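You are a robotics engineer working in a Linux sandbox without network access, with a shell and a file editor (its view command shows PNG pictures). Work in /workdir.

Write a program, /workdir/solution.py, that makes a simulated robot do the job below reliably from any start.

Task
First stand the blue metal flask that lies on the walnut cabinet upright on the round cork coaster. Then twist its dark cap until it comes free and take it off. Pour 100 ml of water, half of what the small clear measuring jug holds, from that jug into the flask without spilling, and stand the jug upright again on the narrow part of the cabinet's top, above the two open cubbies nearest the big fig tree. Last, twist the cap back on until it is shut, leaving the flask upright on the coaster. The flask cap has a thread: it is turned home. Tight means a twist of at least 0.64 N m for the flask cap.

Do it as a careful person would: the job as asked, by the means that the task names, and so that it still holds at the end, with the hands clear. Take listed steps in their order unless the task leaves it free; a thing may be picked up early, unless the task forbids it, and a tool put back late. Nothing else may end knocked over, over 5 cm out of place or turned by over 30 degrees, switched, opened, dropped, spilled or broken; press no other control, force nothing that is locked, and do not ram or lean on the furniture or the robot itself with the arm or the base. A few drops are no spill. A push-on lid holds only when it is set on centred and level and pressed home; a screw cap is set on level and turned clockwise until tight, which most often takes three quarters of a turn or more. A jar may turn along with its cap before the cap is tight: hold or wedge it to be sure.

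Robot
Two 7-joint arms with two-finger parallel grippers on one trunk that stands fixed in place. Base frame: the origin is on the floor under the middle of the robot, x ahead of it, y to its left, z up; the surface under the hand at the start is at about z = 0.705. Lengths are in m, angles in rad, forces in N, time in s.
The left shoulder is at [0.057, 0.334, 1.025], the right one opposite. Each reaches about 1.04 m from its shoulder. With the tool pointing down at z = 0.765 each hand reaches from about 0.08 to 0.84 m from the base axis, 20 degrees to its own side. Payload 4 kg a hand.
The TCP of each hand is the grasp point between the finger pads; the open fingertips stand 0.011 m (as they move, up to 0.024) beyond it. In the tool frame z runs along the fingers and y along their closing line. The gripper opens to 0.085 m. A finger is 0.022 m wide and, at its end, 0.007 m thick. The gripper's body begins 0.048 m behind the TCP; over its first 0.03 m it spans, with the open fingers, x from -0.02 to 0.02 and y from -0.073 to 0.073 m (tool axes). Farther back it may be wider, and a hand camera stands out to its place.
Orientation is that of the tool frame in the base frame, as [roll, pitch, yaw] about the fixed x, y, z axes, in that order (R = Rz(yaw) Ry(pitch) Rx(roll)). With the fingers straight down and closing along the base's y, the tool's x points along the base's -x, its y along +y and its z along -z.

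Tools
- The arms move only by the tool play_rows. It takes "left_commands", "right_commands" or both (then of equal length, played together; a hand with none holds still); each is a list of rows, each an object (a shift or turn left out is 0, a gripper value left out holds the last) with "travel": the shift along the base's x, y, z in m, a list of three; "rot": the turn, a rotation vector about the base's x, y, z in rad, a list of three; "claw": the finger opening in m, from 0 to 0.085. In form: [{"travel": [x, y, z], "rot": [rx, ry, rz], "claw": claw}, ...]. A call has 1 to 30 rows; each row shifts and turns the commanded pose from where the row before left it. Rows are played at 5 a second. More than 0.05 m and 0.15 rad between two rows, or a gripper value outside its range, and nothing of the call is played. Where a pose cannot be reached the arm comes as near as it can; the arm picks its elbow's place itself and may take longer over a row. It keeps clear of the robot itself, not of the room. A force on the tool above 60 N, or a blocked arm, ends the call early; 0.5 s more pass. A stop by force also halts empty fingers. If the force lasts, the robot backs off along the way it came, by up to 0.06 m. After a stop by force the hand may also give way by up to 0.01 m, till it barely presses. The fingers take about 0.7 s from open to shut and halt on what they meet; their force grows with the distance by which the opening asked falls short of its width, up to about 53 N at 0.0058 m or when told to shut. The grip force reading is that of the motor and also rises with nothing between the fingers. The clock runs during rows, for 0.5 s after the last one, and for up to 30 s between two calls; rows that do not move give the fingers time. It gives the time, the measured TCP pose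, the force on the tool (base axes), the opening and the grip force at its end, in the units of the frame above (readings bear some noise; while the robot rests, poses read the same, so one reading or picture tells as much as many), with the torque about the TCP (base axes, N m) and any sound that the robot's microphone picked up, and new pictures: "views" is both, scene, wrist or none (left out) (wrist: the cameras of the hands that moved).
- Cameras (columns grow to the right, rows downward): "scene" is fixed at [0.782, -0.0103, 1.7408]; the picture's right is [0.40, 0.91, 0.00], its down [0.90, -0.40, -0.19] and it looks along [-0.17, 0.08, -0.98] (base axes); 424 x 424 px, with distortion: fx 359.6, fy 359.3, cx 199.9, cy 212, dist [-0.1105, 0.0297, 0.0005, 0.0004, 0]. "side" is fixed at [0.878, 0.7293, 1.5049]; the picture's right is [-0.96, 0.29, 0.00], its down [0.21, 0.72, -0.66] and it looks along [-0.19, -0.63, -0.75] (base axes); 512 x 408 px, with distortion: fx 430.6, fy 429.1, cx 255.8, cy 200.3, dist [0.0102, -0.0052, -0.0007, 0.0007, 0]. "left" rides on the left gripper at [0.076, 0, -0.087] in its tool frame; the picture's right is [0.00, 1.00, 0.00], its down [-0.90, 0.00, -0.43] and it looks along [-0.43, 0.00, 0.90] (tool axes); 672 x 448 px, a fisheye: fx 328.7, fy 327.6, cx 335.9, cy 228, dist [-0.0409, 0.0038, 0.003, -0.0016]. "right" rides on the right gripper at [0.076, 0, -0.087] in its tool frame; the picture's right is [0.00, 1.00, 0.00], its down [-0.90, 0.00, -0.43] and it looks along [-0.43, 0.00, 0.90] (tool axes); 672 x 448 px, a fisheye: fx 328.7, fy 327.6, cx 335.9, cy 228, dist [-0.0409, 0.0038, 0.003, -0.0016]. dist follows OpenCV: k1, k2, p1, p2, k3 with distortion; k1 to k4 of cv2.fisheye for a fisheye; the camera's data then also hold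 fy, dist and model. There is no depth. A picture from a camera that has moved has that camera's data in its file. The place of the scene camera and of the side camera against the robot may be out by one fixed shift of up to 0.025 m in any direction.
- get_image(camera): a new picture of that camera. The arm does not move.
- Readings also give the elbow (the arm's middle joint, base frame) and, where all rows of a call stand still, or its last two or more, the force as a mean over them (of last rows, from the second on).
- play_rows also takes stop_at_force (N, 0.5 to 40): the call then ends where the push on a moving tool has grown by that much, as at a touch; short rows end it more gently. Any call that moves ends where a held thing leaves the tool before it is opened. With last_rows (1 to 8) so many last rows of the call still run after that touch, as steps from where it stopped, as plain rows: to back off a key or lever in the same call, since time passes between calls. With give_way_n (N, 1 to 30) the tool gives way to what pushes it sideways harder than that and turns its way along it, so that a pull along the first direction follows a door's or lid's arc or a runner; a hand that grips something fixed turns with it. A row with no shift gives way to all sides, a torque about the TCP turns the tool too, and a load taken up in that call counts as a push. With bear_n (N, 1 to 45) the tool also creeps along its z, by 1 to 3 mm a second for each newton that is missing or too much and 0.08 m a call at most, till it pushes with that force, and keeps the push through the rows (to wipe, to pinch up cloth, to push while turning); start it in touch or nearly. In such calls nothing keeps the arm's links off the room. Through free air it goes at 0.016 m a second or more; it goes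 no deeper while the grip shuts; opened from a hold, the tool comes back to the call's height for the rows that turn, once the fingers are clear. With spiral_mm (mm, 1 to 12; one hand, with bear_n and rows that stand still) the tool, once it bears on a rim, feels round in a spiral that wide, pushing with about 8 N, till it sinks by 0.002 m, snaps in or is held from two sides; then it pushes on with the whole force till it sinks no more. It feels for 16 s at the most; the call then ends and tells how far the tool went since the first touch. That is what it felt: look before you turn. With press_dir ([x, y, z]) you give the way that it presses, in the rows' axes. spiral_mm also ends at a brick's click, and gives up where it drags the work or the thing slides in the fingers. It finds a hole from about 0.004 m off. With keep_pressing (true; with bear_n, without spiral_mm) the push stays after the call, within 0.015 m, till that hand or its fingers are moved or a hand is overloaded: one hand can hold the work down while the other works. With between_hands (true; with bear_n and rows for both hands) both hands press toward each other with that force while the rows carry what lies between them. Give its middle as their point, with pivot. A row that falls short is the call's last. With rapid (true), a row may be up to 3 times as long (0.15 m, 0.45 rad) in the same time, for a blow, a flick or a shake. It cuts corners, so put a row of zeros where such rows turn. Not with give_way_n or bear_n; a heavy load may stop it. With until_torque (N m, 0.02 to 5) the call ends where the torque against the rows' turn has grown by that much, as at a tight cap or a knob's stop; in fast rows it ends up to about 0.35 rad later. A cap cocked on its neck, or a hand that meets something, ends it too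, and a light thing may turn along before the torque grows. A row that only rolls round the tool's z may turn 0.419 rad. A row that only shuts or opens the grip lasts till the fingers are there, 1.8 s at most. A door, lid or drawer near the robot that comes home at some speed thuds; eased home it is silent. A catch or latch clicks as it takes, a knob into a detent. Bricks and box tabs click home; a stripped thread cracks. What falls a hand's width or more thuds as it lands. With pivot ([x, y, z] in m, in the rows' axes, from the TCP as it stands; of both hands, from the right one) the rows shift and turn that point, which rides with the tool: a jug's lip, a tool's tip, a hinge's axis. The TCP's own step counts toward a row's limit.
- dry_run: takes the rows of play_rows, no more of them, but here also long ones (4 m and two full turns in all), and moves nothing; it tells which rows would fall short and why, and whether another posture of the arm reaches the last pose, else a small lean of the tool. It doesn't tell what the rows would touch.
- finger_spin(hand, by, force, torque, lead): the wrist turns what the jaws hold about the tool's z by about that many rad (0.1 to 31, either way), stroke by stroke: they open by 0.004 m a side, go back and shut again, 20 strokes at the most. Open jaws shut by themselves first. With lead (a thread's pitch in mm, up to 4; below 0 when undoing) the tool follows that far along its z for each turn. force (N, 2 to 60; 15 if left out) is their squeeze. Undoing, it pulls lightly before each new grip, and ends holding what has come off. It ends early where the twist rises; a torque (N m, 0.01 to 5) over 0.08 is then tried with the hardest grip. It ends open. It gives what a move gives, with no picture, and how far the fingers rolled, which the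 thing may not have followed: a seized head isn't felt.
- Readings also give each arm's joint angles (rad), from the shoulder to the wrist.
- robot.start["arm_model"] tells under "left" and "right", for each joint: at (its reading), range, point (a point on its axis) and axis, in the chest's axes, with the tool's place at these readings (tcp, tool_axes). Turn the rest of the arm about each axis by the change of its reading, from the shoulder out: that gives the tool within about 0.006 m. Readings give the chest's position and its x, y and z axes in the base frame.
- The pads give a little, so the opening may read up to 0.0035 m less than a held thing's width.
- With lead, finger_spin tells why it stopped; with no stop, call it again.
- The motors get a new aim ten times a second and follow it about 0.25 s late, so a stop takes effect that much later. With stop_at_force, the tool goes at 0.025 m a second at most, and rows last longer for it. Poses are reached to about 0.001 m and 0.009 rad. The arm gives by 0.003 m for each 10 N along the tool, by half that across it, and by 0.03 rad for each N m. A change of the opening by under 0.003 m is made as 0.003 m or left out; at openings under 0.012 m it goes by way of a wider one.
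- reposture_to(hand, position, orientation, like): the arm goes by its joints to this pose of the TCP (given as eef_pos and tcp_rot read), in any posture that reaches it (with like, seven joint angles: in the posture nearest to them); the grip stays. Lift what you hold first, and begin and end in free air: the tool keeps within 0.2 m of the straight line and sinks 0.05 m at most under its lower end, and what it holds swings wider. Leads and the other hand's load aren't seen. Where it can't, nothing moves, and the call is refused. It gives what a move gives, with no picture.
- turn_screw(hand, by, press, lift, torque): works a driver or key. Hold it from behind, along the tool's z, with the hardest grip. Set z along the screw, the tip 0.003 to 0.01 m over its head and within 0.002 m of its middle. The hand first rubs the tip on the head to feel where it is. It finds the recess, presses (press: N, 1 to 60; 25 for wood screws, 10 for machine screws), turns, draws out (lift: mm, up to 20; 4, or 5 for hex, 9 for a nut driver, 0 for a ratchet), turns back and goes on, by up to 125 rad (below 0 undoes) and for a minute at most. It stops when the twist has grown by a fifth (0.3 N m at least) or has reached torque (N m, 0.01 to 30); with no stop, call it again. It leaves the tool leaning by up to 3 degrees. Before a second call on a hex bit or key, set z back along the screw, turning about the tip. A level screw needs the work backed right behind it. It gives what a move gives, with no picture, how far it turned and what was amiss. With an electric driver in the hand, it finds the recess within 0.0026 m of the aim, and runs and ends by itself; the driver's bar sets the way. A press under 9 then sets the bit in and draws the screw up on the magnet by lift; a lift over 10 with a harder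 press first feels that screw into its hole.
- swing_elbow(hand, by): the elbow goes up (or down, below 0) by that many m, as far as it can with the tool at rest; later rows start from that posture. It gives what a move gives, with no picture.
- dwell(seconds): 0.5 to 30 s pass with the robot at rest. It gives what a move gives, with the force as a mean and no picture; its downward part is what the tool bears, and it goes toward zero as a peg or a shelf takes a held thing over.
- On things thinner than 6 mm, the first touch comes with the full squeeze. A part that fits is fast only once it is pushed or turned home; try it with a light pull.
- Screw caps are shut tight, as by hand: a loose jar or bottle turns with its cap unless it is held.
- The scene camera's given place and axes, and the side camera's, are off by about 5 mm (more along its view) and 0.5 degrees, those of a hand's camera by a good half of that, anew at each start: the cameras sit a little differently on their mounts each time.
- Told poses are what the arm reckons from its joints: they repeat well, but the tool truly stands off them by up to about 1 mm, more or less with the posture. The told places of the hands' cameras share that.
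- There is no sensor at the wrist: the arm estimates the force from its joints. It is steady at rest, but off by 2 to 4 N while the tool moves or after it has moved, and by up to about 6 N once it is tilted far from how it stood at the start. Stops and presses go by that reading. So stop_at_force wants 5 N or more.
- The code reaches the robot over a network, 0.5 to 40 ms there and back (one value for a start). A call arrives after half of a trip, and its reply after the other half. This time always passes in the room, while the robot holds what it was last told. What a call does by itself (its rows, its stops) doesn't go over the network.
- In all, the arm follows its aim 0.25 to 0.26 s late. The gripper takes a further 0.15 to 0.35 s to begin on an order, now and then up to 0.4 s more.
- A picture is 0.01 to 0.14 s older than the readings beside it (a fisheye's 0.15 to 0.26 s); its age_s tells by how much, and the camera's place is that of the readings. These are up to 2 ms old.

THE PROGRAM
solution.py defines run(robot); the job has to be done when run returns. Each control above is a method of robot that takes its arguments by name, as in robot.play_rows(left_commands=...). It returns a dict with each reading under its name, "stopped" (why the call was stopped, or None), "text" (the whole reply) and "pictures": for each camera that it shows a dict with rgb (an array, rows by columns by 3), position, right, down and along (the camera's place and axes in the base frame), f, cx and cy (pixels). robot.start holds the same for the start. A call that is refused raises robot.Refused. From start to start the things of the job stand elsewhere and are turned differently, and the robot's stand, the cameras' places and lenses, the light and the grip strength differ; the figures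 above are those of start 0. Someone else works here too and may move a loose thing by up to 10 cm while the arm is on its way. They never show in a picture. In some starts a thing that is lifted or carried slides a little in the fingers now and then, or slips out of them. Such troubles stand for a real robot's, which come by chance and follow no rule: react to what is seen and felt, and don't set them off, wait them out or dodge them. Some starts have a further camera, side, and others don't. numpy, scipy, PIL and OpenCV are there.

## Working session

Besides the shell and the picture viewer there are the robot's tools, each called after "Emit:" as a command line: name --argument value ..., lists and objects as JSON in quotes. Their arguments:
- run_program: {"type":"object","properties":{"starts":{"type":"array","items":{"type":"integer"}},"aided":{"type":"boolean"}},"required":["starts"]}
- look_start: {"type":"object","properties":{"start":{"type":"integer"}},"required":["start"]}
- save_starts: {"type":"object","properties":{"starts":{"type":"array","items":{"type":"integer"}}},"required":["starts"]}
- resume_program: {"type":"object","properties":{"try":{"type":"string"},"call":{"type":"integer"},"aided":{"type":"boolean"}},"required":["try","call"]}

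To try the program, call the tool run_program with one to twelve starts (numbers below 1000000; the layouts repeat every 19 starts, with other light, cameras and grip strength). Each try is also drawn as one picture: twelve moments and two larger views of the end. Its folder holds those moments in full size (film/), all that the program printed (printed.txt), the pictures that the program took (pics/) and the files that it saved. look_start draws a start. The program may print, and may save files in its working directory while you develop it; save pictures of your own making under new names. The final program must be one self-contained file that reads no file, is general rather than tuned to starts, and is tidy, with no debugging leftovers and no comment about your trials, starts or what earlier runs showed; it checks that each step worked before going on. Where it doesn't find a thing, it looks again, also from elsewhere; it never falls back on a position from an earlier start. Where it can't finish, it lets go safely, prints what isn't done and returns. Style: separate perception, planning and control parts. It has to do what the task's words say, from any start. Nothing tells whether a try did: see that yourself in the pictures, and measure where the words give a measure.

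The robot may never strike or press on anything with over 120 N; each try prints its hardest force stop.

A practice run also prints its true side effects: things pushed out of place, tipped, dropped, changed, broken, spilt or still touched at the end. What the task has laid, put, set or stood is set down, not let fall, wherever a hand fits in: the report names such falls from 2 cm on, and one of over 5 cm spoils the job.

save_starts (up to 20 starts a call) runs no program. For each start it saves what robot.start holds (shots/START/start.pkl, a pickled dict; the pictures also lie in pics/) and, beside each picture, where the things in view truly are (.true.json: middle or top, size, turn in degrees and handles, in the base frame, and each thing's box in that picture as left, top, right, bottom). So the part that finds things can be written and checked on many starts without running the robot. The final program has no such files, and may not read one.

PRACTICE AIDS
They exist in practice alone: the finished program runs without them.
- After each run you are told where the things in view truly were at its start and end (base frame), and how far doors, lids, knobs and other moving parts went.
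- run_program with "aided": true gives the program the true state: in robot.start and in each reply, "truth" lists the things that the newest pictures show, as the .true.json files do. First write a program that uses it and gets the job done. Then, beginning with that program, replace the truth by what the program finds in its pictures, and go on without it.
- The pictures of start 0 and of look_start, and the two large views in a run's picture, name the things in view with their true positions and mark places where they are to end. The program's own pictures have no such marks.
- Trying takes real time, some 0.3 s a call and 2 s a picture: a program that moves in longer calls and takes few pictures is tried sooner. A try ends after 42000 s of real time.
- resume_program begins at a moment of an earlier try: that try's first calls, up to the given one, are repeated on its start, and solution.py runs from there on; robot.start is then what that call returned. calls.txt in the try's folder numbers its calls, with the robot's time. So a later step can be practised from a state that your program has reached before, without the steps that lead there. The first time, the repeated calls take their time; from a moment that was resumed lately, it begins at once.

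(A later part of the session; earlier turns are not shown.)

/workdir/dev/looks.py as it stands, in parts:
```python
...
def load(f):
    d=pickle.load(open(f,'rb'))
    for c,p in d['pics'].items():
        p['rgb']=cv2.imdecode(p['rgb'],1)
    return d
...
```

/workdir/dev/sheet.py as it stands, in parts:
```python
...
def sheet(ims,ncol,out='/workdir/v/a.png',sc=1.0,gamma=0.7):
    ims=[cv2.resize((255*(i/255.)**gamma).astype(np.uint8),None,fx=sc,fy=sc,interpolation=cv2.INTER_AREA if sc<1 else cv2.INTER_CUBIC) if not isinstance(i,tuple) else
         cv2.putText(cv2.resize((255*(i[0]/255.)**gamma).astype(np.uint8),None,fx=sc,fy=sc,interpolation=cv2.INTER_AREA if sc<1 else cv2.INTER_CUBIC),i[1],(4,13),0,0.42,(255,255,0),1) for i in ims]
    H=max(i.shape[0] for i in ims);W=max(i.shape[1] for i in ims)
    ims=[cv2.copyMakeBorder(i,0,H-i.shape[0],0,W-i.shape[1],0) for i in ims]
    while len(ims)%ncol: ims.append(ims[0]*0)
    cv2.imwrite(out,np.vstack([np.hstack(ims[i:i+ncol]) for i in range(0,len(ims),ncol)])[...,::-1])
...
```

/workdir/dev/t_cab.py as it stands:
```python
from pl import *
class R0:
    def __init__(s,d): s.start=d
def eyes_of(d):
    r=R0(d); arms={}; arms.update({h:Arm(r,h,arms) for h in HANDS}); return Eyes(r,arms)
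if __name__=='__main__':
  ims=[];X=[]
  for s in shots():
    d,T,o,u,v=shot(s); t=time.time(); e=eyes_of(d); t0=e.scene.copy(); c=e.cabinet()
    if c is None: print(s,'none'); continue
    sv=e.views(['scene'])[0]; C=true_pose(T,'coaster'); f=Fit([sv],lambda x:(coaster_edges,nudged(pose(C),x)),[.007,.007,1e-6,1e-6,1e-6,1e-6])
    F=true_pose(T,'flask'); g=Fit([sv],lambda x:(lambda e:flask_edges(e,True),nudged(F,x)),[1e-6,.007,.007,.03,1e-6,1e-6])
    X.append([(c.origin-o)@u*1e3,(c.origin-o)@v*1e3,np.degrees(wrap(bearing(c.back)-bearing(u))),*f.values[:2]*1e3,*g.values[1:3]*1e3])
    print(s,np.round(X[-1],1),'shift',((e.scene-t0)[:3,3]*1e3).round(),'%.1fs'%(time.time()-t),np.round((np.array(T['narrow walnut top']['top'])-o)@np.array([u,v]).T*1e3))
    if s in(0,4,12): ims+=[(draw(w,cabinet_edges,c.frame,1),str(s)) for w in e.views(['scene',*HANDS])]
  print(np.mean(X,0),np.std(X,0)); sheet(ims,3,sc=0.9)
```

```bash
cd /workdir; head -30 runs/016_start68/printed.txt | cut -c1-200; for s in 57 58 59 60 63 66 69; do echo == $s; grep -h "STEP\|Trouble\|gauge\|NONE\|REFUSED\|TEXT\|stiff\|Not done\|capped" runs/016_start$s/printed.txt | cut -c1-200; done; cat /tmp/mk1.txt | cut -c1-250; cat /tmp/mk2.txt
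```

```text
  look1 locate coaster scene ok 0.49 n72 d0.99 at [0.843, 0.083, 0.711] ERR [5, 24, 0] a0 (1.0s)
  look2 locate flask scene ok 0.53 n109 d0.94 at [0.647, 0.184, 0.738] ERR [-18, 11, 0] a179 (1.2s)
  look3 locate jug scene ok 0.60 n176 d0.98 at [0.822, -0.054, 0.705] ERR [9, 29, 0] a1 (2.4s)
  #1 t7.8 play r n23 [0.72, -0.091, 0.944] o0.0853 F[-0.1, 1.9, -1.3] M[-0.09, -0.27, -0.13] q[0.28, 0.62, -0.09, 1.75, -0.37, -0.12, 0.4] | lag[0, 0, 1] flask[0.763, 0.182, 0.738] y96 t90 coaster[0.8
  look4 locate jug right ok 0.63 n176 d0.36 at [0.813, -0.083, 0.705] moved [-9, -29, 0] a2 ERR [0, 0, 0] a1 (5.2s)
  look5 locate coaster right ok 0.78 n72 d0.40 at [0.838, 0.06, 0.711] moved [-5, -23, 0] a0 ERR [0, 1, 0] a0 (0.1s)
  look6 locate flask scene ok 0.53 n109 d0.94 at [0.647, 0.183, 0.738] moved [0, 0, 0] a0 ERR [-18, 11, 0] a179 (2.4s)
  look7 locate jug scene ok 0.55 n159 d0.98 at [0.821, -0.056, 0.705] moved [8, 27, 0] a3 ERR [9, 27, 0] a2 (2.2s)
  look8 locate coaster scene ok 0.50 n72 d0.99 at [0.844, 0.083, 0.711] moved [6, 23, 0] a0 ERR [6, 24, 0] a0 (0.5s)
STEP share_out worker None t9
  look9 locate flask scene ok 0.53 n109 d0.94 at [0.647, 0.183, 0.738] moved [0, 0, 0] a0 ERR [-18, 11, 0] a179 (0.3s)
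  look10 locate jug scene ok 0.55 n159 d0.98 at [0.821, -0.056, 0.705] moved [0, 0, 0] a0 ERR [9, 27, 0] a2 (0.3s)
  look11 locate coaster scene ok 0.50 n72 d0.99 at [0.844, 0.083, 0.711] moved [6, 23, 0] a0 ERR [6, 24, 0] a0 (0.7s)
STEP stand_flask worker left t9
Trouble: the flask is out of reach.
  #5 t18.0 play r n20 [0.7468, -0.2124, 0.9766] o0.0853 F[-0.2, 3.6, 0.8] M[-0.5, 0.06, -0.22] q[0.12, 0.92, 0.43, 0.78, -0.8, 1.44, -1.67] | lag[-1, 0, 1]
  #6 t22.5 play l n19 [0.715, 0.3149, 0.9785] o0.0853 F[2.7, -1.0, -1.4] M[0.28, 0.16, -0.11] q[2.14, -1.43, 1.61, 1.33, 0.37, 0.87, 1.22] | lag[1, 0, 0]
  look12 locate flask left ok 0.67 n80 d0.40 at [0.635, 0.169, 0.738] moved [-12, -14, 0] a0 ERR [-30, -3, 0] a180 (2.1s)
  look13 locate jug left ok 0.64 n195 d0.60 at [0.812, -0.083, 0.705] moved [-9, -28, 0] a2 ERR [0, 0, 0] a0 (0.2s)
  look14 locate coaster scene ok 0.46 n72 d0.99 at [0.847, 0.08, 0.711] moved [9, 20, 0] a0 ERR [9, 21, 0] a0 (1.3s)
  look15 locate flask scene ok 0.40 n109 d0.94 at [0.648, 0.183, 0.738] moved [12, 13, 0] a0 ERR [-17, 10, 0] a180 (1.4s)
  look16 locate jug scene ok 0.58 n176 d0.98 at [0.821, -0.055, 0.705] moved [9, 29, 0] a1 ERR [9, 28, 0] a1 (3.0s)
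  look17 locate coaster scene ok 0.46 n72 d0.99 at [0.847, 0.08, 0.711] moved [9, 20, 0] a0 ERR [9, 21, 0] a0 (0.8s)
STEP share_out worker left t24
  look18 locate flask scene ok 0.40 n109 d0.94 at [0.648, 0.183, 0.738] moved [12, 13, 0] a0 ERR [-17, 10, 0] a180 (2.2s)
  look19 locate jug scene ok 0.58 n176 d0.98 at [0.821, -0.055, 0.705] moved [0, 0, 0] a0 ERR [9, 28, 0] a1 (0.4s)
  look20 locate coaster scene ok 0.46 n72 d0.99 at [0.847, 0.08, 0.711] moved [9, 20, 0] a0 ERR [9, 21, 0] a0 (1.2s)
STEP stand_flask worker left t24
Trouble: the flask is out of reach.
  look21 locate flask left ok 0.67 n79 d0.40 at [0.635, 0.169, 0.738] moved [0, 0, 0] a0 ERR [-30, -3, 0] a180 (0.4s)
== 57
STEP share_out worker None t6
STEP stand_flask worker right t6
STEP open_flask worker right t71
STEP pour worker right t208
STEP pour worker right t249
  look40 gauge right 203.67119059015408 level 31.0
  look50 gauge right 93.94175074344524 level 16.6
STEP shut_flask worker right t339
  TEXT ["left joints allow a turn about the tool's z of: [1.745, -4.538]", 'the left tool went since the first touch: [0.0049, 0.0022, -0.0166]', 'stopped in row 3 (left hand): it sank and bears again
STEP None worker right t481
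== 58
STEP share_out worker None t6
STEP stand_flask worker right t6
  look15 locate coaster scene NONE 0.11 n67 (0.2s)
STEP open_flask worker right t62
STEP pour worker right t222
STEP pour worker right t263
  look40 gauge right 188.13211826904623 level 29.0
  look50 gauge right 97.9836328586813 level 17.1
STEP shut_flask worker right t361
  REFUSED reposture_to it found no way there; nothing moved
STEP None worker right t504
== 59
  look5 locate coaster right NONE 0.22 n59 (0.4s)
STEP share_out worker None t9
STEP stand_flask worker right t59
STEP open_flask worker right t114
STEP pour worker right t230
  look37 gauge right 216.49781840778817 level 32.6
  look41 locate flask left NONE 0.31 n119 (44.0s)
  look48 gauge right 89.21310831779813 level 15.9
STEP shut_flask worker right t316
STEP None worker right t496
== 60
  look5 locate coaster right NONE 0.23 n57 (0.8s)
  look8 locate coaster scene NONE 0.14 n62 (0.8s)
STEP share_out worker None t9
  look11 locate coaster scene NONE 0.14 n62 (0.6s)
STEP stand_flask worker right t9
  look15 locate coaster scene NONE 0.14 n66 (0.2s)
STEP open_flask worker right t70
STEP pour worker right t196
STEP pour worker right t252
  look40 gauge right 198.480412614545 level 30.3
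  look50 gauge right 64.42325706269511 level 12.6
STEP shut_flask worker right t354
STEP None worker right t483
== 63
STEP share_out worker None t9
STEP stand_flask worker left t9
  look15 locate coaster scene NONE 0.16 n62 (0.2s)
STEP open_flask worker left t57
  look31 locate cap scene NONE 0.37 n50 (0.2s)
STEP pour worker left t254
  look37 locate jug scene NONE 0.31 n162 (1.1s)
STEP pour worker left t296
  look40 gauge left 185.88087585902102 level 28.7
  look41 track jug left NONE 0.32 n246 lean 0.2 slide [0, 0, 2] a1.7 ERR [0, 1, 0] dt0.2 dy-1 (6.7s)
  look44 locate flask right NONE 0.24 n92 (47.5s)
  look51 gauge left 58.34686373572722 level 11.8
STEP shut_flask worker left t386
  TEXT ["right joints allow a turn about the tool's z of: [3.665, -3.142]", 'the right tool went since the first touch: [-0.0035, 0.0017, -0.0169]', 'stops so far: 1', 'stopped in row 3 (right hand): 
  REFUSED play_rows row 1 steps farther than a row can; nothing moved
Trouble: the right arm refused play_rows: row 1 steps farther than a row can; nothing moved.
STEP share_out worker left t575
STEP shut_flask worker left t575
STEP None worker left t623
== 66
STEP share_out worker None t9
STEP stand_flask worker right t9
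  look15 locate coaster scene NONE 0.15 n72 (0.7s)
STEP open_flask worker right t51
STEP pour worker right t228
  look38 locate cap scene NONE 0.58 n33 (0.2s)
STEP pour worker right t272
  look40 gauge right 223.60049297745203 level 33.6
  look50 gauge right 87.78980057346182 level 15.7
  look53 locate cap scene NONE 0.25 n46 (0.2s)
STEP shut_flask worker right t360
  look54 locate cap scene NONE 0.25 n46 (0.2s)
STEP None worker right t548
== 69
STEP share_out worker None t5
STEP stand_flask worker left t5
  look15 locate coaster scene NONE 0.18 n71 (0.2s)
STEP open_flask worker left t87
  look31 locate cap scene NONE 0.00 n0 (0.0s)
  look40 locate cap scene NONE 0.00 n0 (0.0s)
STEP pour worker left t268
  look42 gauge left 184.744139405948 level 28.5
  look52 gauge left 91.80988768565925 level 16.3
  look55 locate cap scene NONE 0.00 n0 (0.0s)
STEP shut_flask worker left t354
  look56 locate cap scene NONE 0.00 n0 (0.0s)
  REFUSED reposture_to it found no way there; nothing moved
  TEXT ["right joints allow a turn about the tool's z of: [6.283, -5.934]", 'the right tool went since the first touch: [-0.0026, 0.0016, -0.0174]', 'stopped in row 3 (right hand): it sank and bears a
Trouble: the left hand did not get where it should.
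Trouble: the left hand did not get where it should.
Trouble: the left hand did not get where it should.
Trouble: the left hand did not get where it should.
Trouble: the left hand did not get where it should.
Trouble: the left hand did not get where it should.
Trouble: the left hand did not get where it should.
STEP share_out worker left t618
STEP None worker left t618
19 sim 327 real 27 repo 14 shaN star oper pour shur Nonr  []
20 sim 417 real 29 repo 13 shaN star oper pour shar pour pour shur Nonr  ['Trouble: the right hand finds no way to the jug.']
21 sim 432 real 14 repo 3 shaN stal opel poul shul Nonl  []
22 sim 454 real 16 repo 12 shaN star oper pour shur Nonr  []
23 sim 368 real 66 repo 12 shaN star oper pour shur Nonr  []
24 sim 369 real 84 repo 13 shaN star oper pour shur Nonr  []
25 sim 351 real 73 repo 11 shaN star oper pour shur Nonr  []
26 sim 337 real 47 repo 11 shaN star oper pour pour shur Nonr  []
27 sim 308 real 43 repo 8 shaN star oper pour shur Nonr  []
28 sim 473 real 23 repo 13 shaN star oper pour pour shur Nonr  []
29 sim 351 real 43 repo 11 shaN star oper pour pour shur Nonr  []
30 sim 383 real 26 repo 13 shaN star oper pour shur Nonr  []
31 sim 81 real 200 repo 2 shaN stal opel shal opel shal opel shal opel shal opel shal opel shal opel shal opel  ['Trouble: the left hand finds no way to the flask.', 'Trouble: the left hand finds no way to the flask.', 'Trouble: the left hand finds n
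32 sim 365 real 20 repo 11 shaN star oper pour shur Nonr  []
33 sim 371 real 30 repo 11 shaN star oper pour pour shur Nonr  []
34 sim 450 real 14 repo 7 shaN star oper pour pour shur Nonr  []
35 sim 394 real 42 repo 12 shaN star oper pour pour shur Nonr  []
36 sim 352 real 33 repo 15 shaN star oper pour pour shur Nonr  []
37 sim 470 real 25 repo 11 shaN star oper pour shur Nonr  []
38 sim 347 real 190 repo 16 shaN star oper pour pour shur shar shur shar shur shar shur shar shur shar shur shar shur shar shur  ['Trouble: the left hand did not get round the cap.', 'Trouble: the right hand finds no way to the flask.', 'Trouble: the
39 sim 379 real 64 repo 11 shaN star oper pour shur Nonr  []
40 sim 415 real 13 repo 4 shaN star oper pour shur Nonr  []
41 sim 38 real 14 repo 1 shaN star oper shar oper shar oper shar oper shar oper shar oper shar oper shar oper  ['Trouble: the right hand finds no way to the flask.', 'Trouble: the right hand finds no way to the flask.', 'Trouble: the right hand finds
42 sim 459 real 19 repo 6 shaN star oper pour pour shur Nonr  []
43 sim 416 real 14 repo 10 shaN star oper pour shur Nonr  []
44 sim 14 real 130 repo 0 shaN shal shar shal shar shal shar shal  ['Trouble: the things are out of reach.', 'Trouble: the things are out of reach.', 'Trouble: the things are out of reach.', 'Trouble: the things are out of reach.', 'Trouble: the thin
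45 sim 341 real 35 repo 13 shaN star oper pour pour shur Nonr  []
46 sim 326 real 31 repo 10 shaN star oper pour shur Nonr  []
47 sim 459 real 17 repo 15 shaN star oper pour pour shur Nonr  []
48 sim 364 real 40 repo 12 shaN star oper pour shur Nonr  []
49 sim 342 real 13 repo 8 shaN star oper pour shur Nonr  []
50 sim 423 real 47 repo 13 shaN stal opel poul poul shul Nonl  []
51 sim 362 real 46 repo 8 shaN star oper pour shur Nonr  []
52 sim 359 real 19 repo 12 shaN star oper pour shur Nonr  []
53 sim 333 real 16 repo 8 shaN star oper pour shur Nonr  []
54 sim 332 real 18 repo 4 shaN star oper pour shur Nonr  []
55 sim 399 real 17 repo 13 shaN star oper pour pour shur Nonr  []
56 sim 353 real 30 repo 15 shaN star oper pour pour shur Nonr  []
57 sim 342 real 29 repo 12 shaN star oper pour pour shur Nonr  []
58 sim 353 real 18 repo 10 shaN star oper pour shur Nonr  []
59 sim 404 real 15 repo 7 shaN star oper pour shur Nonr  []
60 sim 324 real 25 repo 7 shaN star oper pour shur Nonr  []
0 sim 362 real 43 repo 17 shaN star oper pour pour shur shar shur Nonr  ['FAULT 0 None', 'Trouble: the right hand was stopped: blocked.']
1 sim 414 real 19 repo 15 shaN star oper pour pour shur Nonr  ['FAULT 0 None', 'FAULT 2 None']
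2 sim 325 real 39 repo 9 shaN star oper pour shur Nonr  []
3 sim 380 real 28 repo 12 shaN star oper pour pour shur Nonr  ['FAULT 2 flask']
4 sim 418 real 35 repo 15 shaN star oper pour shur shar shur shar Nonr  ['FAULT 0 None', 'Trouble: the right hand was stopped: blocked.', 'FAULT 0 None', 'Trouble: the right hand was stopped: blocked.', 'FAULT 0 None', 'Trouble: the left hand was stopped: blocked.']
5 sim 355 real 19 repo 13 shaN star oper pour shur Nonr  ['FAULT 1 jug']
6 sim 97 real 8 repo 3 shaN stal opel  ['FAULT 0 None', 'Not done: take off its cap; pour 100 ml into it; stand the jug on the narrow top; shut the flask again.', 'Traceback (most recent call last):', '  File "/workdir/dev/mock.py", line 85, in <module>', '    try: run(m)', '         ~~~^^^', '  File "/workdir/dev/aided.py", lin
7 sim 357 real 35 repo 12 shaN star oper pour pour shur Nonr  ['FAULT 2 None']
8 sim 383 real 46 repo 14 shaN star oper pour pour shar movr shur Nonr  ['FAULT 1 jug', 'FAULT 2 jug', 'Trouble: the right hand finds no way to the narrow top.']
9 sim 470 real 17 repo 14 shaN star oper pour pour shar pour shur Nonr  ['FAULT 1 cap', 'FAULT 1 cap', 'FAULT 0 jug', 'Trouble: the right hand was stopped: blocked.', 'FAULT 1 jug']
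10 sim 461 real 14 repo 9 shaN star oper pour pour shur Nonr  ['FAULT 1 None']
11 sim 114 real 10 repo 6 shaN star oper  ['FAULT 1 cap', 'FAULT 1 cap', 'FAULT 0 None', 'Not done: take off its cap; pour 100 ml into it; stand the jug on the narrow top; shut the flask again.', 'Traceback (most recent call last):', '  File "/workdir/dev/mock.py", line 85, in <module>', '    try: run(m)', '         ~~~^^^', '  
12 sim 386 real 50 repo 7 shaN stal opel poul shul Nonl  []
13 sim 83 real 13 repo 6 shaN star oper  ['FAULT 0 cap', 'Not done: take off its cap; pour 100 ml into it; stand the jug on the narrow top; shut the flask again.', 'Traceback (most recent call last):', '  File "/workdir/dev/mock.py", line 85, in <module>', '    try: run(m)', '         ~~~^^^', '  File "/workdir/dev/aided.py", li
14 sim 323 real 35 repo 10 shaN star oper pour pour shur Nonr  []
15 sim 364 real 30 repo 18 shaN star oper pour pour shur Nonr  []
16 sim 94 real 19 repo 6 shaN star oper  ['FAULT 0 None', 'Not done: take off its cap; pour 100 ml into it; stand the jug on the narrow top; shut the flask again.', 'Traceback (most recent call last):', '  File "/workdir/dev/mock.py", line 85, in <module>', '    try: run(m)', '         ~~~^^^', '  File "/workdir/dev/aided.py", l
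17 sim 361 real 30 repo 13 shaN star oper pour pour shur Nonr  []
18 sim 335 real 47 repo 11 shaN star shar star oper pour shur shar shur Nonr  ['FAULT 1 flask', 'Trouble: the flask slipped out of the left hand.', 'FAULT 0 None', 'Trouble: the left hand was stopped: blocked.', 'FAULT 2 None']
```

View /workdir/runs/016_start57/film.png

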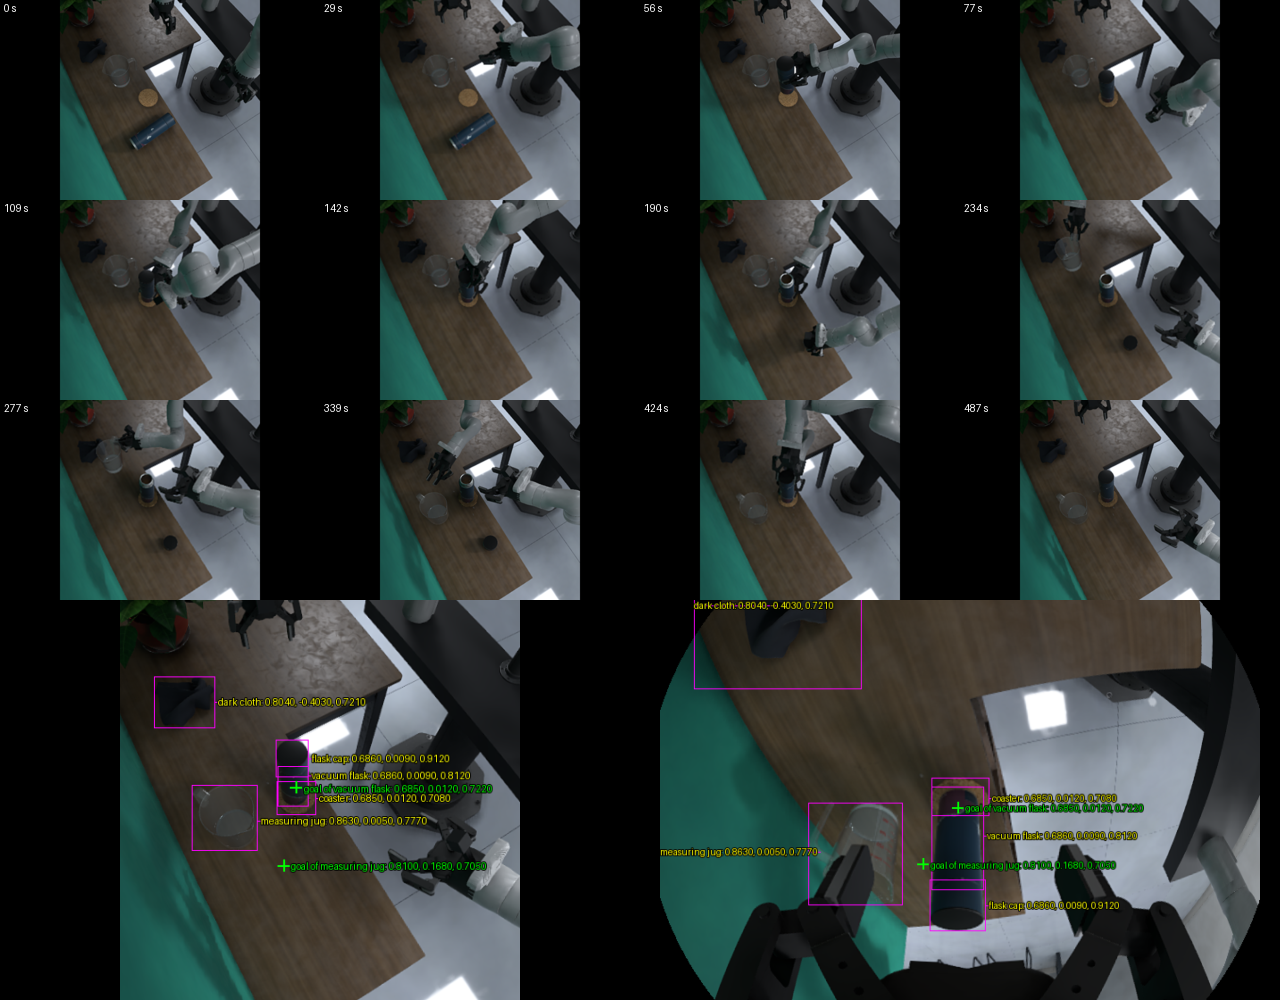

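```bash
cd /workdir && export OMP_NUM_THREADS=1 && cat dev/looks.py dev/sheet.py dev/starts.py dev/t_cab2.py; python3 - <<'E'
import sys; sys.path.insert(0,'dev')
from pl import *
d=load('runs/016_start68/look000.pkl')
ims=[cv2.resize(d['pics']['scene']['rgb'],None,fx=1.6,fy=1.6),d['pics']['left']['rgb'],d['pics']['right']['rgb'],load('runs/016_start68/look012.pkl')['pics']['left']['rgb']]
sheet(ims,2)
E
```

```text
import pickle,glob,cv2,numpy as np
def load(f):
    d=pickle.load(open(f,'rb'))
    for c,p in d['pics'].items():
        p['rgb']=cv2.imdecode(p['rgb'],1)
    return d
def all_looks(pat='/workdir/runs/01[2-9]_start*/'):
    for r in sorted(glob.glob(pat)):
        for f in sorted(glob.glob(r+'look*.pkl')): yield f
import sys; sys.path.insert(0,'/workdir/dev')
from looks import *
def sheet(ims,ncol,out='/workdir/v/a.png',sc=1.0,gamma=0.7):
    ims=[cv2.resize((255*(i/255.)**gamma).astype(np.uint8),None,fx=sc,fy=sc,interpolation=cv2.INTER_AREA if sc<1 else cv2.INTER_CUBIC) if not isinstance(i,tuple) else
         cv2.putText(cv2.resize((255*(i[0]/255.)**gamma).astype(np.uint8),None,fx=sc,fy=sc,interpolation=cv2.INTER_AREA if sc<1 else cv2.INTER_CUBIC),i[1],(4,13),0,0.42,(255,255,0),1) for i in ims]
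    H=max(i.shape[0] for i in ims);W=max(i.shape[1] for i in ims)
    ims=[cv2.copyMakeBorder(i,0,H-i.shape[0],0,W-i.shape[1],0) for i in ims]
    while len(ims)%ncol: ims.append(ims[0]*0)
    cv2.imwrite(out,np.vstack([np.hstack(ims[i:i+ncol]) for i in range(0,len(ims),ncol)])[...,::-1])
if __name__=='__main__':
    ims=[]
    for f in all_looks('/workdir/runs/%s/'%sys.argv[1]):
        d=load(f); k=int(f[-7:-4])
        if int(sys.argv[2])<=k<=int(sys.argv[3]):
            for c,p in d['pics'].items():
                if c in('left','right') and len(d['pics'])<3: ims.append((p['rgb'],'%d %s %s'%(k,d['tag'],c)))
    sheet(ims,4,sc=0.68)
import sys,glob,pickle; sys.path.insert(0,'/workdir/dev')
import numpy as np
from data import shot
from looks import load
from scipy.spatial.transform import Rotation
def tool(d,h):
    T=np.eye(4); T[:3,3]=d[h+'_eef_pos']; T[:3,:3]=Rotation.from_euler('xyz',d[h+'_tcp_rot']).as_matrix(); return T
def shots(): return sorted(int(f.split('/')[-1]) for f in glob.glob('/workdir/shots/*'))
from t_cab import *
res={k:[] for k in range(4)}; S=[]
def one(k,off=0):
    def sh(e):
        E=list(cabinet_edges(e))[k]; yield E
    return sh
for s in shots():
    d,T,o,u,v=shot(s); e=eyes_of(d); sc,*hs=e.views(['scene',*HANDS]); P=standing(o,bearing(u))
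    for k in range(4):
        for w in hs:
            f=Fit([w],lambda x:(one(k),nudged(P,x)),[.006*(k%2==0)+1e-6,.006*(k%2)+1e-6,1e-6,1e-6,1e-6,1e-6])
            if f.count>10 and f.score*(f.count+10)/f.count>0.5: res[k].append(f.values[k%2]*1e3)
for k in res: print(k,len(res[k]),np.round(np.percentile(res[k],[10,25,50,75,90]),1) if res[k] else '')
res={k:[] for k in range(4)}
for f in all_looks():
    d=load(f)
    if d['tag']=='start': T=d['truth']; F=T['vacuum flask']; u=level(rad(F['yaw']-96)); o=np.array([*F['centre'][:2],TOP_Z])+0.047*u-0.0135*np.cross(UP,u); P=standing(o,bearing(u)); continue
    for h in d['pics']:
      if h in HANDS:
        w=hview(f,h,d)
        for k in range(4):
            g=Fit([w],lambda x:(one(k),nudged(P,x)),[.006*(k%2==0)+1e-6,.006*(k%2)+1e-6,1e-6,1e-6,1e-6,1e-6],(1,))
            if g.count>10 and g.score*(g.count+10)/g.count>0.5: res[k].append(g.values[k%2]*1e3)
for k in res: print(k,len(res[k]),np.round(np.percentile(res[k],[10,25,50,75,90]),1) if res[k] else '')
```

View /workdir/v/a.png

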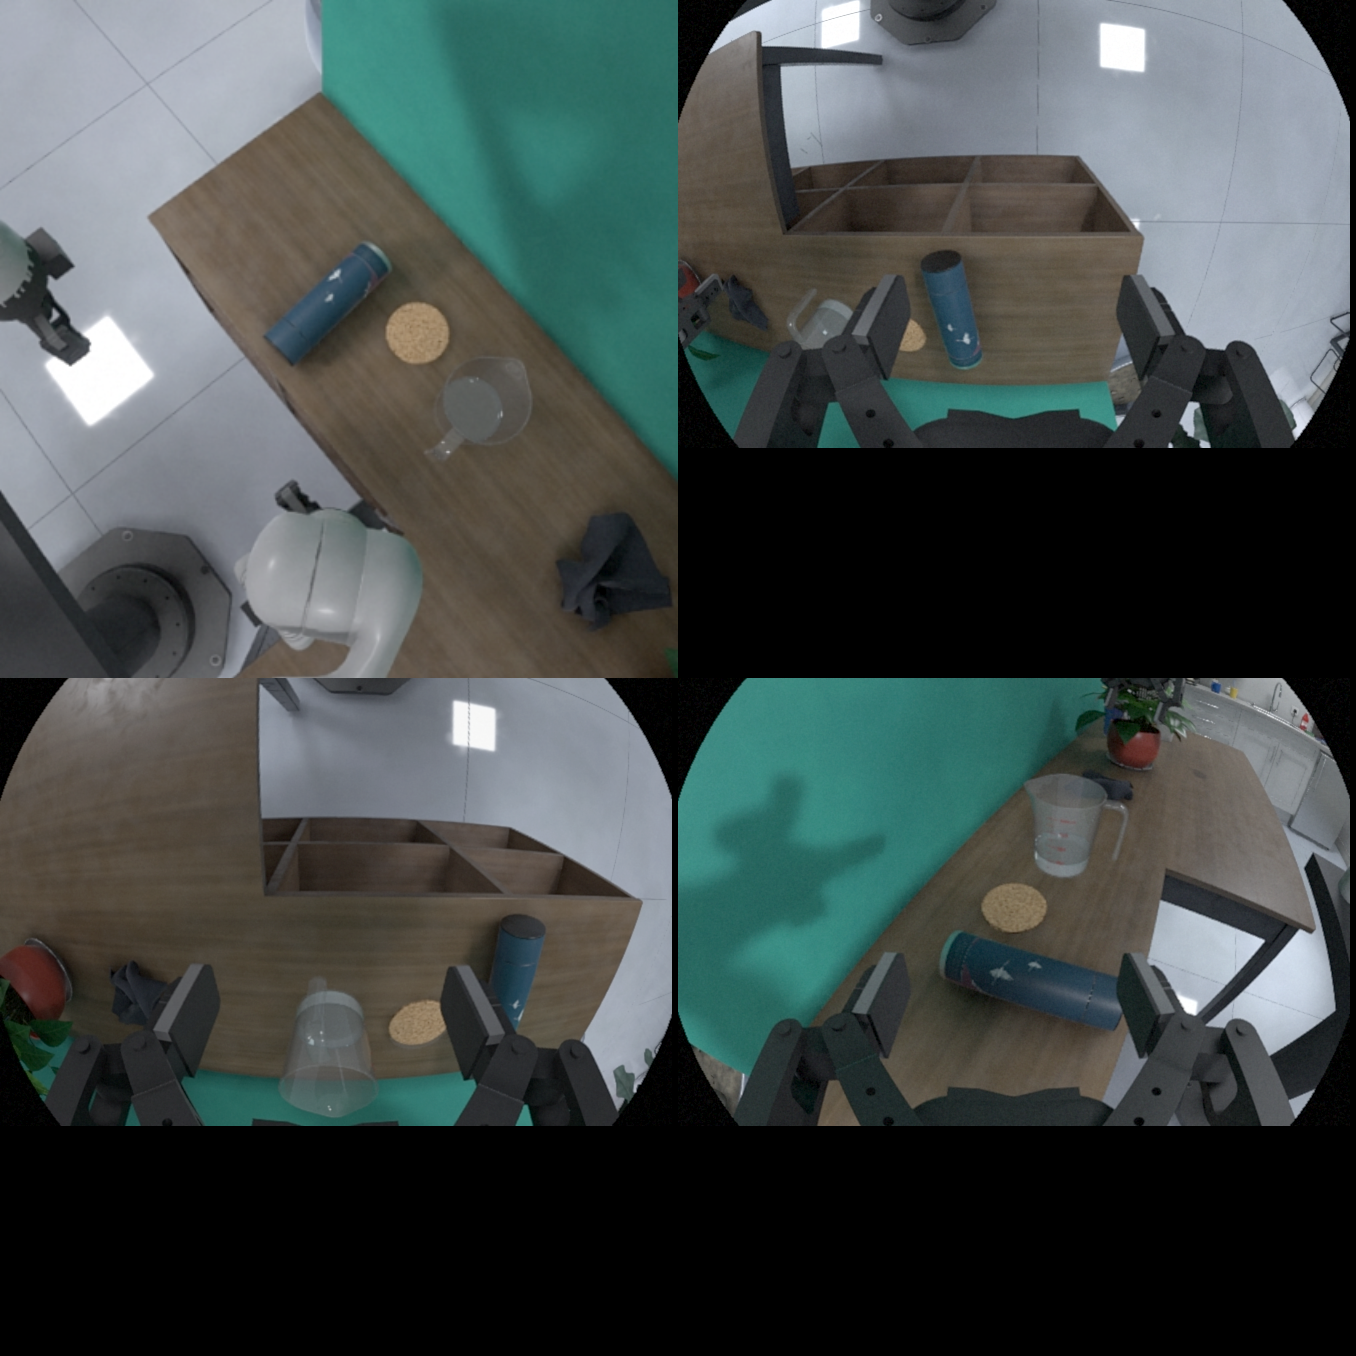

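```bash
cd /workdir && grep -n -B12 -A12 -m1 "Trouble" runs/016_start69/printed.txt | sed 's/ F\[.*\] M\[[^]]*\]//' | cut -c1-260; echo; grep -n -B8 -A3 -m1 "Trouble" runs/016_start63/printed.txt | cut -c1-420
```

```text
221-  #228 t511.8 play r n1 [0.693, 0.0147, 0.9111] o0.0852 q[-0.22, 1.08, -1.1, 1.72, -0.86, -0.47, 1.68] | lag[0, 0, 0] flask[0.691, 0.015, 0.807] y-154 t1 cap[0.692, 0.015, 0.906] y-50 t1
222-  #229 t514.1 play r n9 [0.6949, 0.0141, 0.9107] o0.0852 q[0.44, 1.2, -1.0, 1.17, -1.26, -1.59, 1.16] | lag[0, 0, 0] flask[0.692, 0.015, 0.807] y-154 t1
223-  #230 t516.8 play r n10 [0.6213, 0.051, 0.9673] o0.0852 q[0.54, 1.1, -1.05, 1.21, -1.35, -1.74, 1.13] | lag[0, 1, -1] flask[0.692, 0.016, 0.807] y-154 t1
224-  #231 t517.9 play r n2 [0.6213, 0.0498, 0.9684] o0.0852 q[0.55, 1.1, -1.04, 1.19, -1.35, -1.75, 1.12] | lag[0, -1, 1] flask[0.692, 0.015, 0.807] y-154 t1
225-  #232 t524.7 play r n30 [0.6299, 0.2291, 1.0881] o0.0852 q[0.18, 1.32, -1.93, 1.12, -1.44, -1.09, -2.0] | lag[0, 2, 1]
226-  #233 t527.3 play r n10 [0.6328, 0.2836, 1.1257] o0.0852 q[0.27, 1.45, -2.17, 0.83, -1.7, -0.99, -2.71] | lag[0, 1, 1] flask[0.692, 0.016, 0.807] y-154 t1
227-  look64 locate jug scene ok 0.64 n176 d1.46 at [0.47, 0.785, 0.705] moved [-8, -7, 0] a2 ERR [-9, -6, 0] a0 (2.1s)
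228-  look65 locate coaster scene ok 0.81 n72 d1.48 at [0.665, 0.691, 0.711] moved [-11, -5, 0] a0 ERR [-12, -4, 0] a0 (0.0s)
229-  look66 locate coaster right ok 0.74 n72 d0.69 at [0.677, 0.7, 0.711] moved [1, 4, 0] a0 ERR [0, 5, 0] a0 (1.5s)
230-  #237 t535.4 play l n30 [0.6791, 0.4774, 0.817] o0.0648 q[-1.07, 1.62, -1.02, 2.11, 0.3, -1.19, 1.17] | lag[-1, -1, 2] HELD flask d[0, 1, -2] dt-1 | flask[0.677, 0.477, 0.859] y-116 t0 cap[0.677, 0.478, 0.958] y-12 t0
231-  #238 t538.3 play l n12 [0.675, 0.6948, 0.8167] o0.0648 q[-1.25, 1.57, -1.02, 1.87, 0.22, -1.08, 1.08] | lag[-2, -1, 2] HELD flask d[-1, 0, -1] dt0 | flask[0.673, 0.694, 0.858] y-97 t0 cap[0.673, 0.694, 0.958] y7 t0
232-  #239 t539.5 play l n3 [0.6738, 0.6936, 0.8183] o0.0648 q[-1.3, 1.57, -1.02, 1.86, 0.31, -0.96, 1.04] | lag[-1, -1, 2] HELD flask d[0, 0, -2] dt0 | flask[0.671, 0.693, 0.86] y-101 t1 cap[0.67, 0.693, 0.959] y2 t1
233:Trouble: the left hand did not get where it should.
234-  #240 t541.0 play l n5 [0.6742, 0.6936, 0.8589] o0.0648 q[-1.31, 1.48, -1.05, 1.9, 0.22, -0.95, 1.06] | lag[-1, -1, 2] HELD flask d[-1, 0, -1] dt0 | flask[0.672, 0.693, 0.9] y-101 t1 cap[0.67, 0.693, 1.0] y2 t1
235-  #241 t542.1 play l n3 [0.6723, 0.6929, 0.8604] o0.0648 q[-1.36, 1.49, -1.06, 1.87, 0.33, -0.81, 1.02] | lag[-2, -1, 2] HELD flask d[0, 1, -1] dt0 | flask[0.67, 0.692, 0.902] y-106 t2 cap[0.667, 0.692, 1.001] y-3 t2
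236-  look67 track flask left ok 0.46 n46 lean 1.6 slide [0, 0, -1] a0.7 ERR [0, 0, 0] dt-0.4 (3.0s)
237-  #244 t546.0 play l n8 [0.6794, 0.6935, 0.8623] o0.0648 q[-1.25, 1.48, -1.06, 1.9, 0.14, -1.06, 1.08] | lag[-1, -2, 2] HELD flask d[0, 0, 0] dt0 | flask[0.677, 0.693, 0.904] y-97 t1 cap[0.675, 0.692, 1.003] y7 t1
238-  #245 t547.3 play l n4 [0.6783, 0.6926, 0.8638] o0.0648 q[-1.31, 1.48, -1.06, 1.89, 0.24, -0.94, 1.05] | lag[-1, -1, 2] HELD flask d[0, 0, -1] dt0 | flask[0.675, 0.692, 0.905] y-102 t2 cap[0.672, 0.692, 1.005] y2 t2
239-Trouble: the left hand did not get where it should.
240-  #246 t548.9 play l n5 [0.6779, 0.6923, 0.905] o0.0648 q[-1.31, 1.39, -1.1, 1.92, 0.15, -0.91, 1.05] | lag[-2, -1, 3] HELD flask d[-1, 0, 0] dt0 | flask[0.675, 0.692, 0.946] y-102 t2 cap[0.672, 0.692, 1.046] y2 t2
241-  #247 t550.0 play l n3 [0.676, 0.6909, 0.9074] o0.0648 q[-1.37, 1.4, -1.12, 1.9, 0.24, -0.78, 1.02] | lag[-2, -1, 2] HELD flask d[0, 0, 0] dt0 | flask[0.673, 0.691, 0.949] y-107 t2 cap[0.668, 0.692, 1.048] y-3 t2
242-  look68 track flask left ok 0.48 n47 lean 2.5 slide [0, 0, 0] a0.0 ERR [0, 0, 0] dt0.5 (2.9s)
243-  #250 t554.0 play l n8 [0.6787, 0.6938, 0.909] o0.0648 q[-1.25, 1.36, -1.08, 1.93, 0.04, -1.04, 1.06] | lag[-2, -2, 2] HELD flask d[-1, 0, -1] dt0 | flask[0.676, 0.693, 0.95] y-97 t1 cap[0.675, 0.693, 1.05] y7 t1
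244-  #251 t555.3 play l n4 [0.6769, 0.693, 0.9116] o0.0648 q[-1.31, 1.36, -1.09, 1.92, 0.14, -0.92, 1.04] | lag[-2, -1, 3] HELD flask d[0, 0, 0] dt0 | flask[0.674, 0.692, 0.953] y-102 t2 cap[0.671, 0.691, 1.052] y2 t2
245-Trouble: the left hand did not get where it should.

311-  #318 t549.9 play r n1 [0.973, -0.0681, 0.9212] o0.0660 F[0.1, 1.0, 2.5] M[-0.59, 0.17, -0.09] q[0.01, 1.38, -1.11, 0.53, 1.06, 0.56, 0.03] | lag[1, -1, 4] flask[0.973, -0.066, 0.813] y-122 t1 cap[0.975, -0.067, 0.913] y-83 t1
312-  #319 t551.7 play r n6 [0.9726, -0.0686, 0.921] o0.0660 F[0.2, -0.6, 3.2] M[-0.54, 0.21, 0.06] q[0.24, 1.28, -0.55, 0.53, 1.21, 0.61, -0.86] | lag[0, -1, 5] oM[-0.03, 0.08, -0.55] HELD cap d[-1, 0, 4] dt0 | flask[0.973, -0.067, 0.813] y-122 t1 cap[0.975, -0.068, 0.913] y-108 t1
313-  #320 t553.0 play r n1 [0.9727, -0.0675, 0.9195] o0.0852 F[0.8, 3.4, -0.1] M[-0.53, 0.19, -0.1] q[0.24, 1.28, -0.54, 0.53, 1.22, 0.6, -0.87] | lag[0, 0, 4] flask[0.973, -0.068, 0.813] y-122 t1 cap[0.975, -0.069, 0.913] y-108 t1
314-  #321 t554.5 play r n4 [0.9728, -0.0673, 0.92] o0.0852 F[0.1, 2.5, -0.1] M[-0.39, 0.16, -0.17] q[0.01, 1.39, -1.13, 0.53, 1.08, 0.56, 0.02] | lag[0, 0, 3] flask[0.973, -0.067, 0.813] y-122 t1 cap[0.975, -0.068, 0.913] y-108 t1
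315-  #322 t556.4 play r n1 [0.9731, -0.0682, 0.9216] o0.0652 F[-0.1, 0.2, 2.1] M[-0.36, 0.15, -0.13] q[0.01, 1.38, -1.13, 0.53, 1.09, 0.56, 0.01] | lag[1, -1, 5] flask[0.973, -0.066, 0.813] y-122 t1 coaster[0.975, -0.069, 0.708] y-99 t0 cap[0.975, -0.067, 0.913] y-108 t1
316-  #323 t558.5 play r n6 [0.9721, -0.0677, 0.9213] o0.0652 F[0.6, -1.3, 2.1] M[-0.41, 0.28, 0.75] q[0.23, 1.28, -0.57, 0.55, 1.22, 0.59, -0.84] | lag[0, 0, 6] oM[-0.08, 0.12, -1.1] HELD cap d[-2, -1, 4] dt0 | flask[0.972, -0.067, 0.813] y-123 t1 coaster[0.974, -0.069, 0.708] y-99 t0 cap[0.974, -0.067, 0.913] y-131 t1
317-  #324 t559.6 play r n1 [0.9731, -0.067, 0.9196] o0.0852 F[0.0, 0.7, -0.1] M[-0.24, 0.14, -0.16] q[0.24, 1.28, -0.56, 0.53, 1.22, 0.61, -0.86] | lag[1, 0, 4] flask[0.972, -0.068, 0.813] y-122 t1 cap[0.975, -0.069, 0.913] y-130 t1
318-  REFUSED play_rows row 1 steps farther than a row can; nothing moved
319:Trouble: the right arm refused play_rows: row 1 steps farther than a row can; nothing moved.
320-  #325 t562.1 play r n10 [0.8909, -0.0721, 0.9764] o0.0852 F[0.8, 1.5, -0.1] M[-0.35, 0.17, -0.27] q[0.22, 0.98, -0.43, 1.03, 1.35, 0.55, -1.24] | lag[0, 0, 4] flask[0.973, -0.067, 0.813] y-122 t1 coaster[0.975, -0.069, 0.708] y-99 t0 cap[0.975, -0.068, 0.913] y-130 t1
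321-  #326 t563.0 play r n2 [0.8915, -0.0728, 0.9735] o0.0852 F[0.6, -0.8, 0.9] M[-0.12, 0.24, 0.13] q[0.22, 0.98, -0.43, 1.03, 1.36, 0.55, -1.25] | lag[1, 0, 1]
322-  #327 t564.3 play l n1 [0.9708, -0.0679, 0.771] o0.0852 F[0.5, 0.1, 1.0] M[0.09, 0.19, -0.16] q[0.25, 1.79, -1.21, 0.43, 0.22, -0.29, 1.04] | lag[0, 1, 0] flask[0.971, -0.066, 0.812] y-122 t0 cap[0.971, -0.066, 0.912] y-130 t0
```

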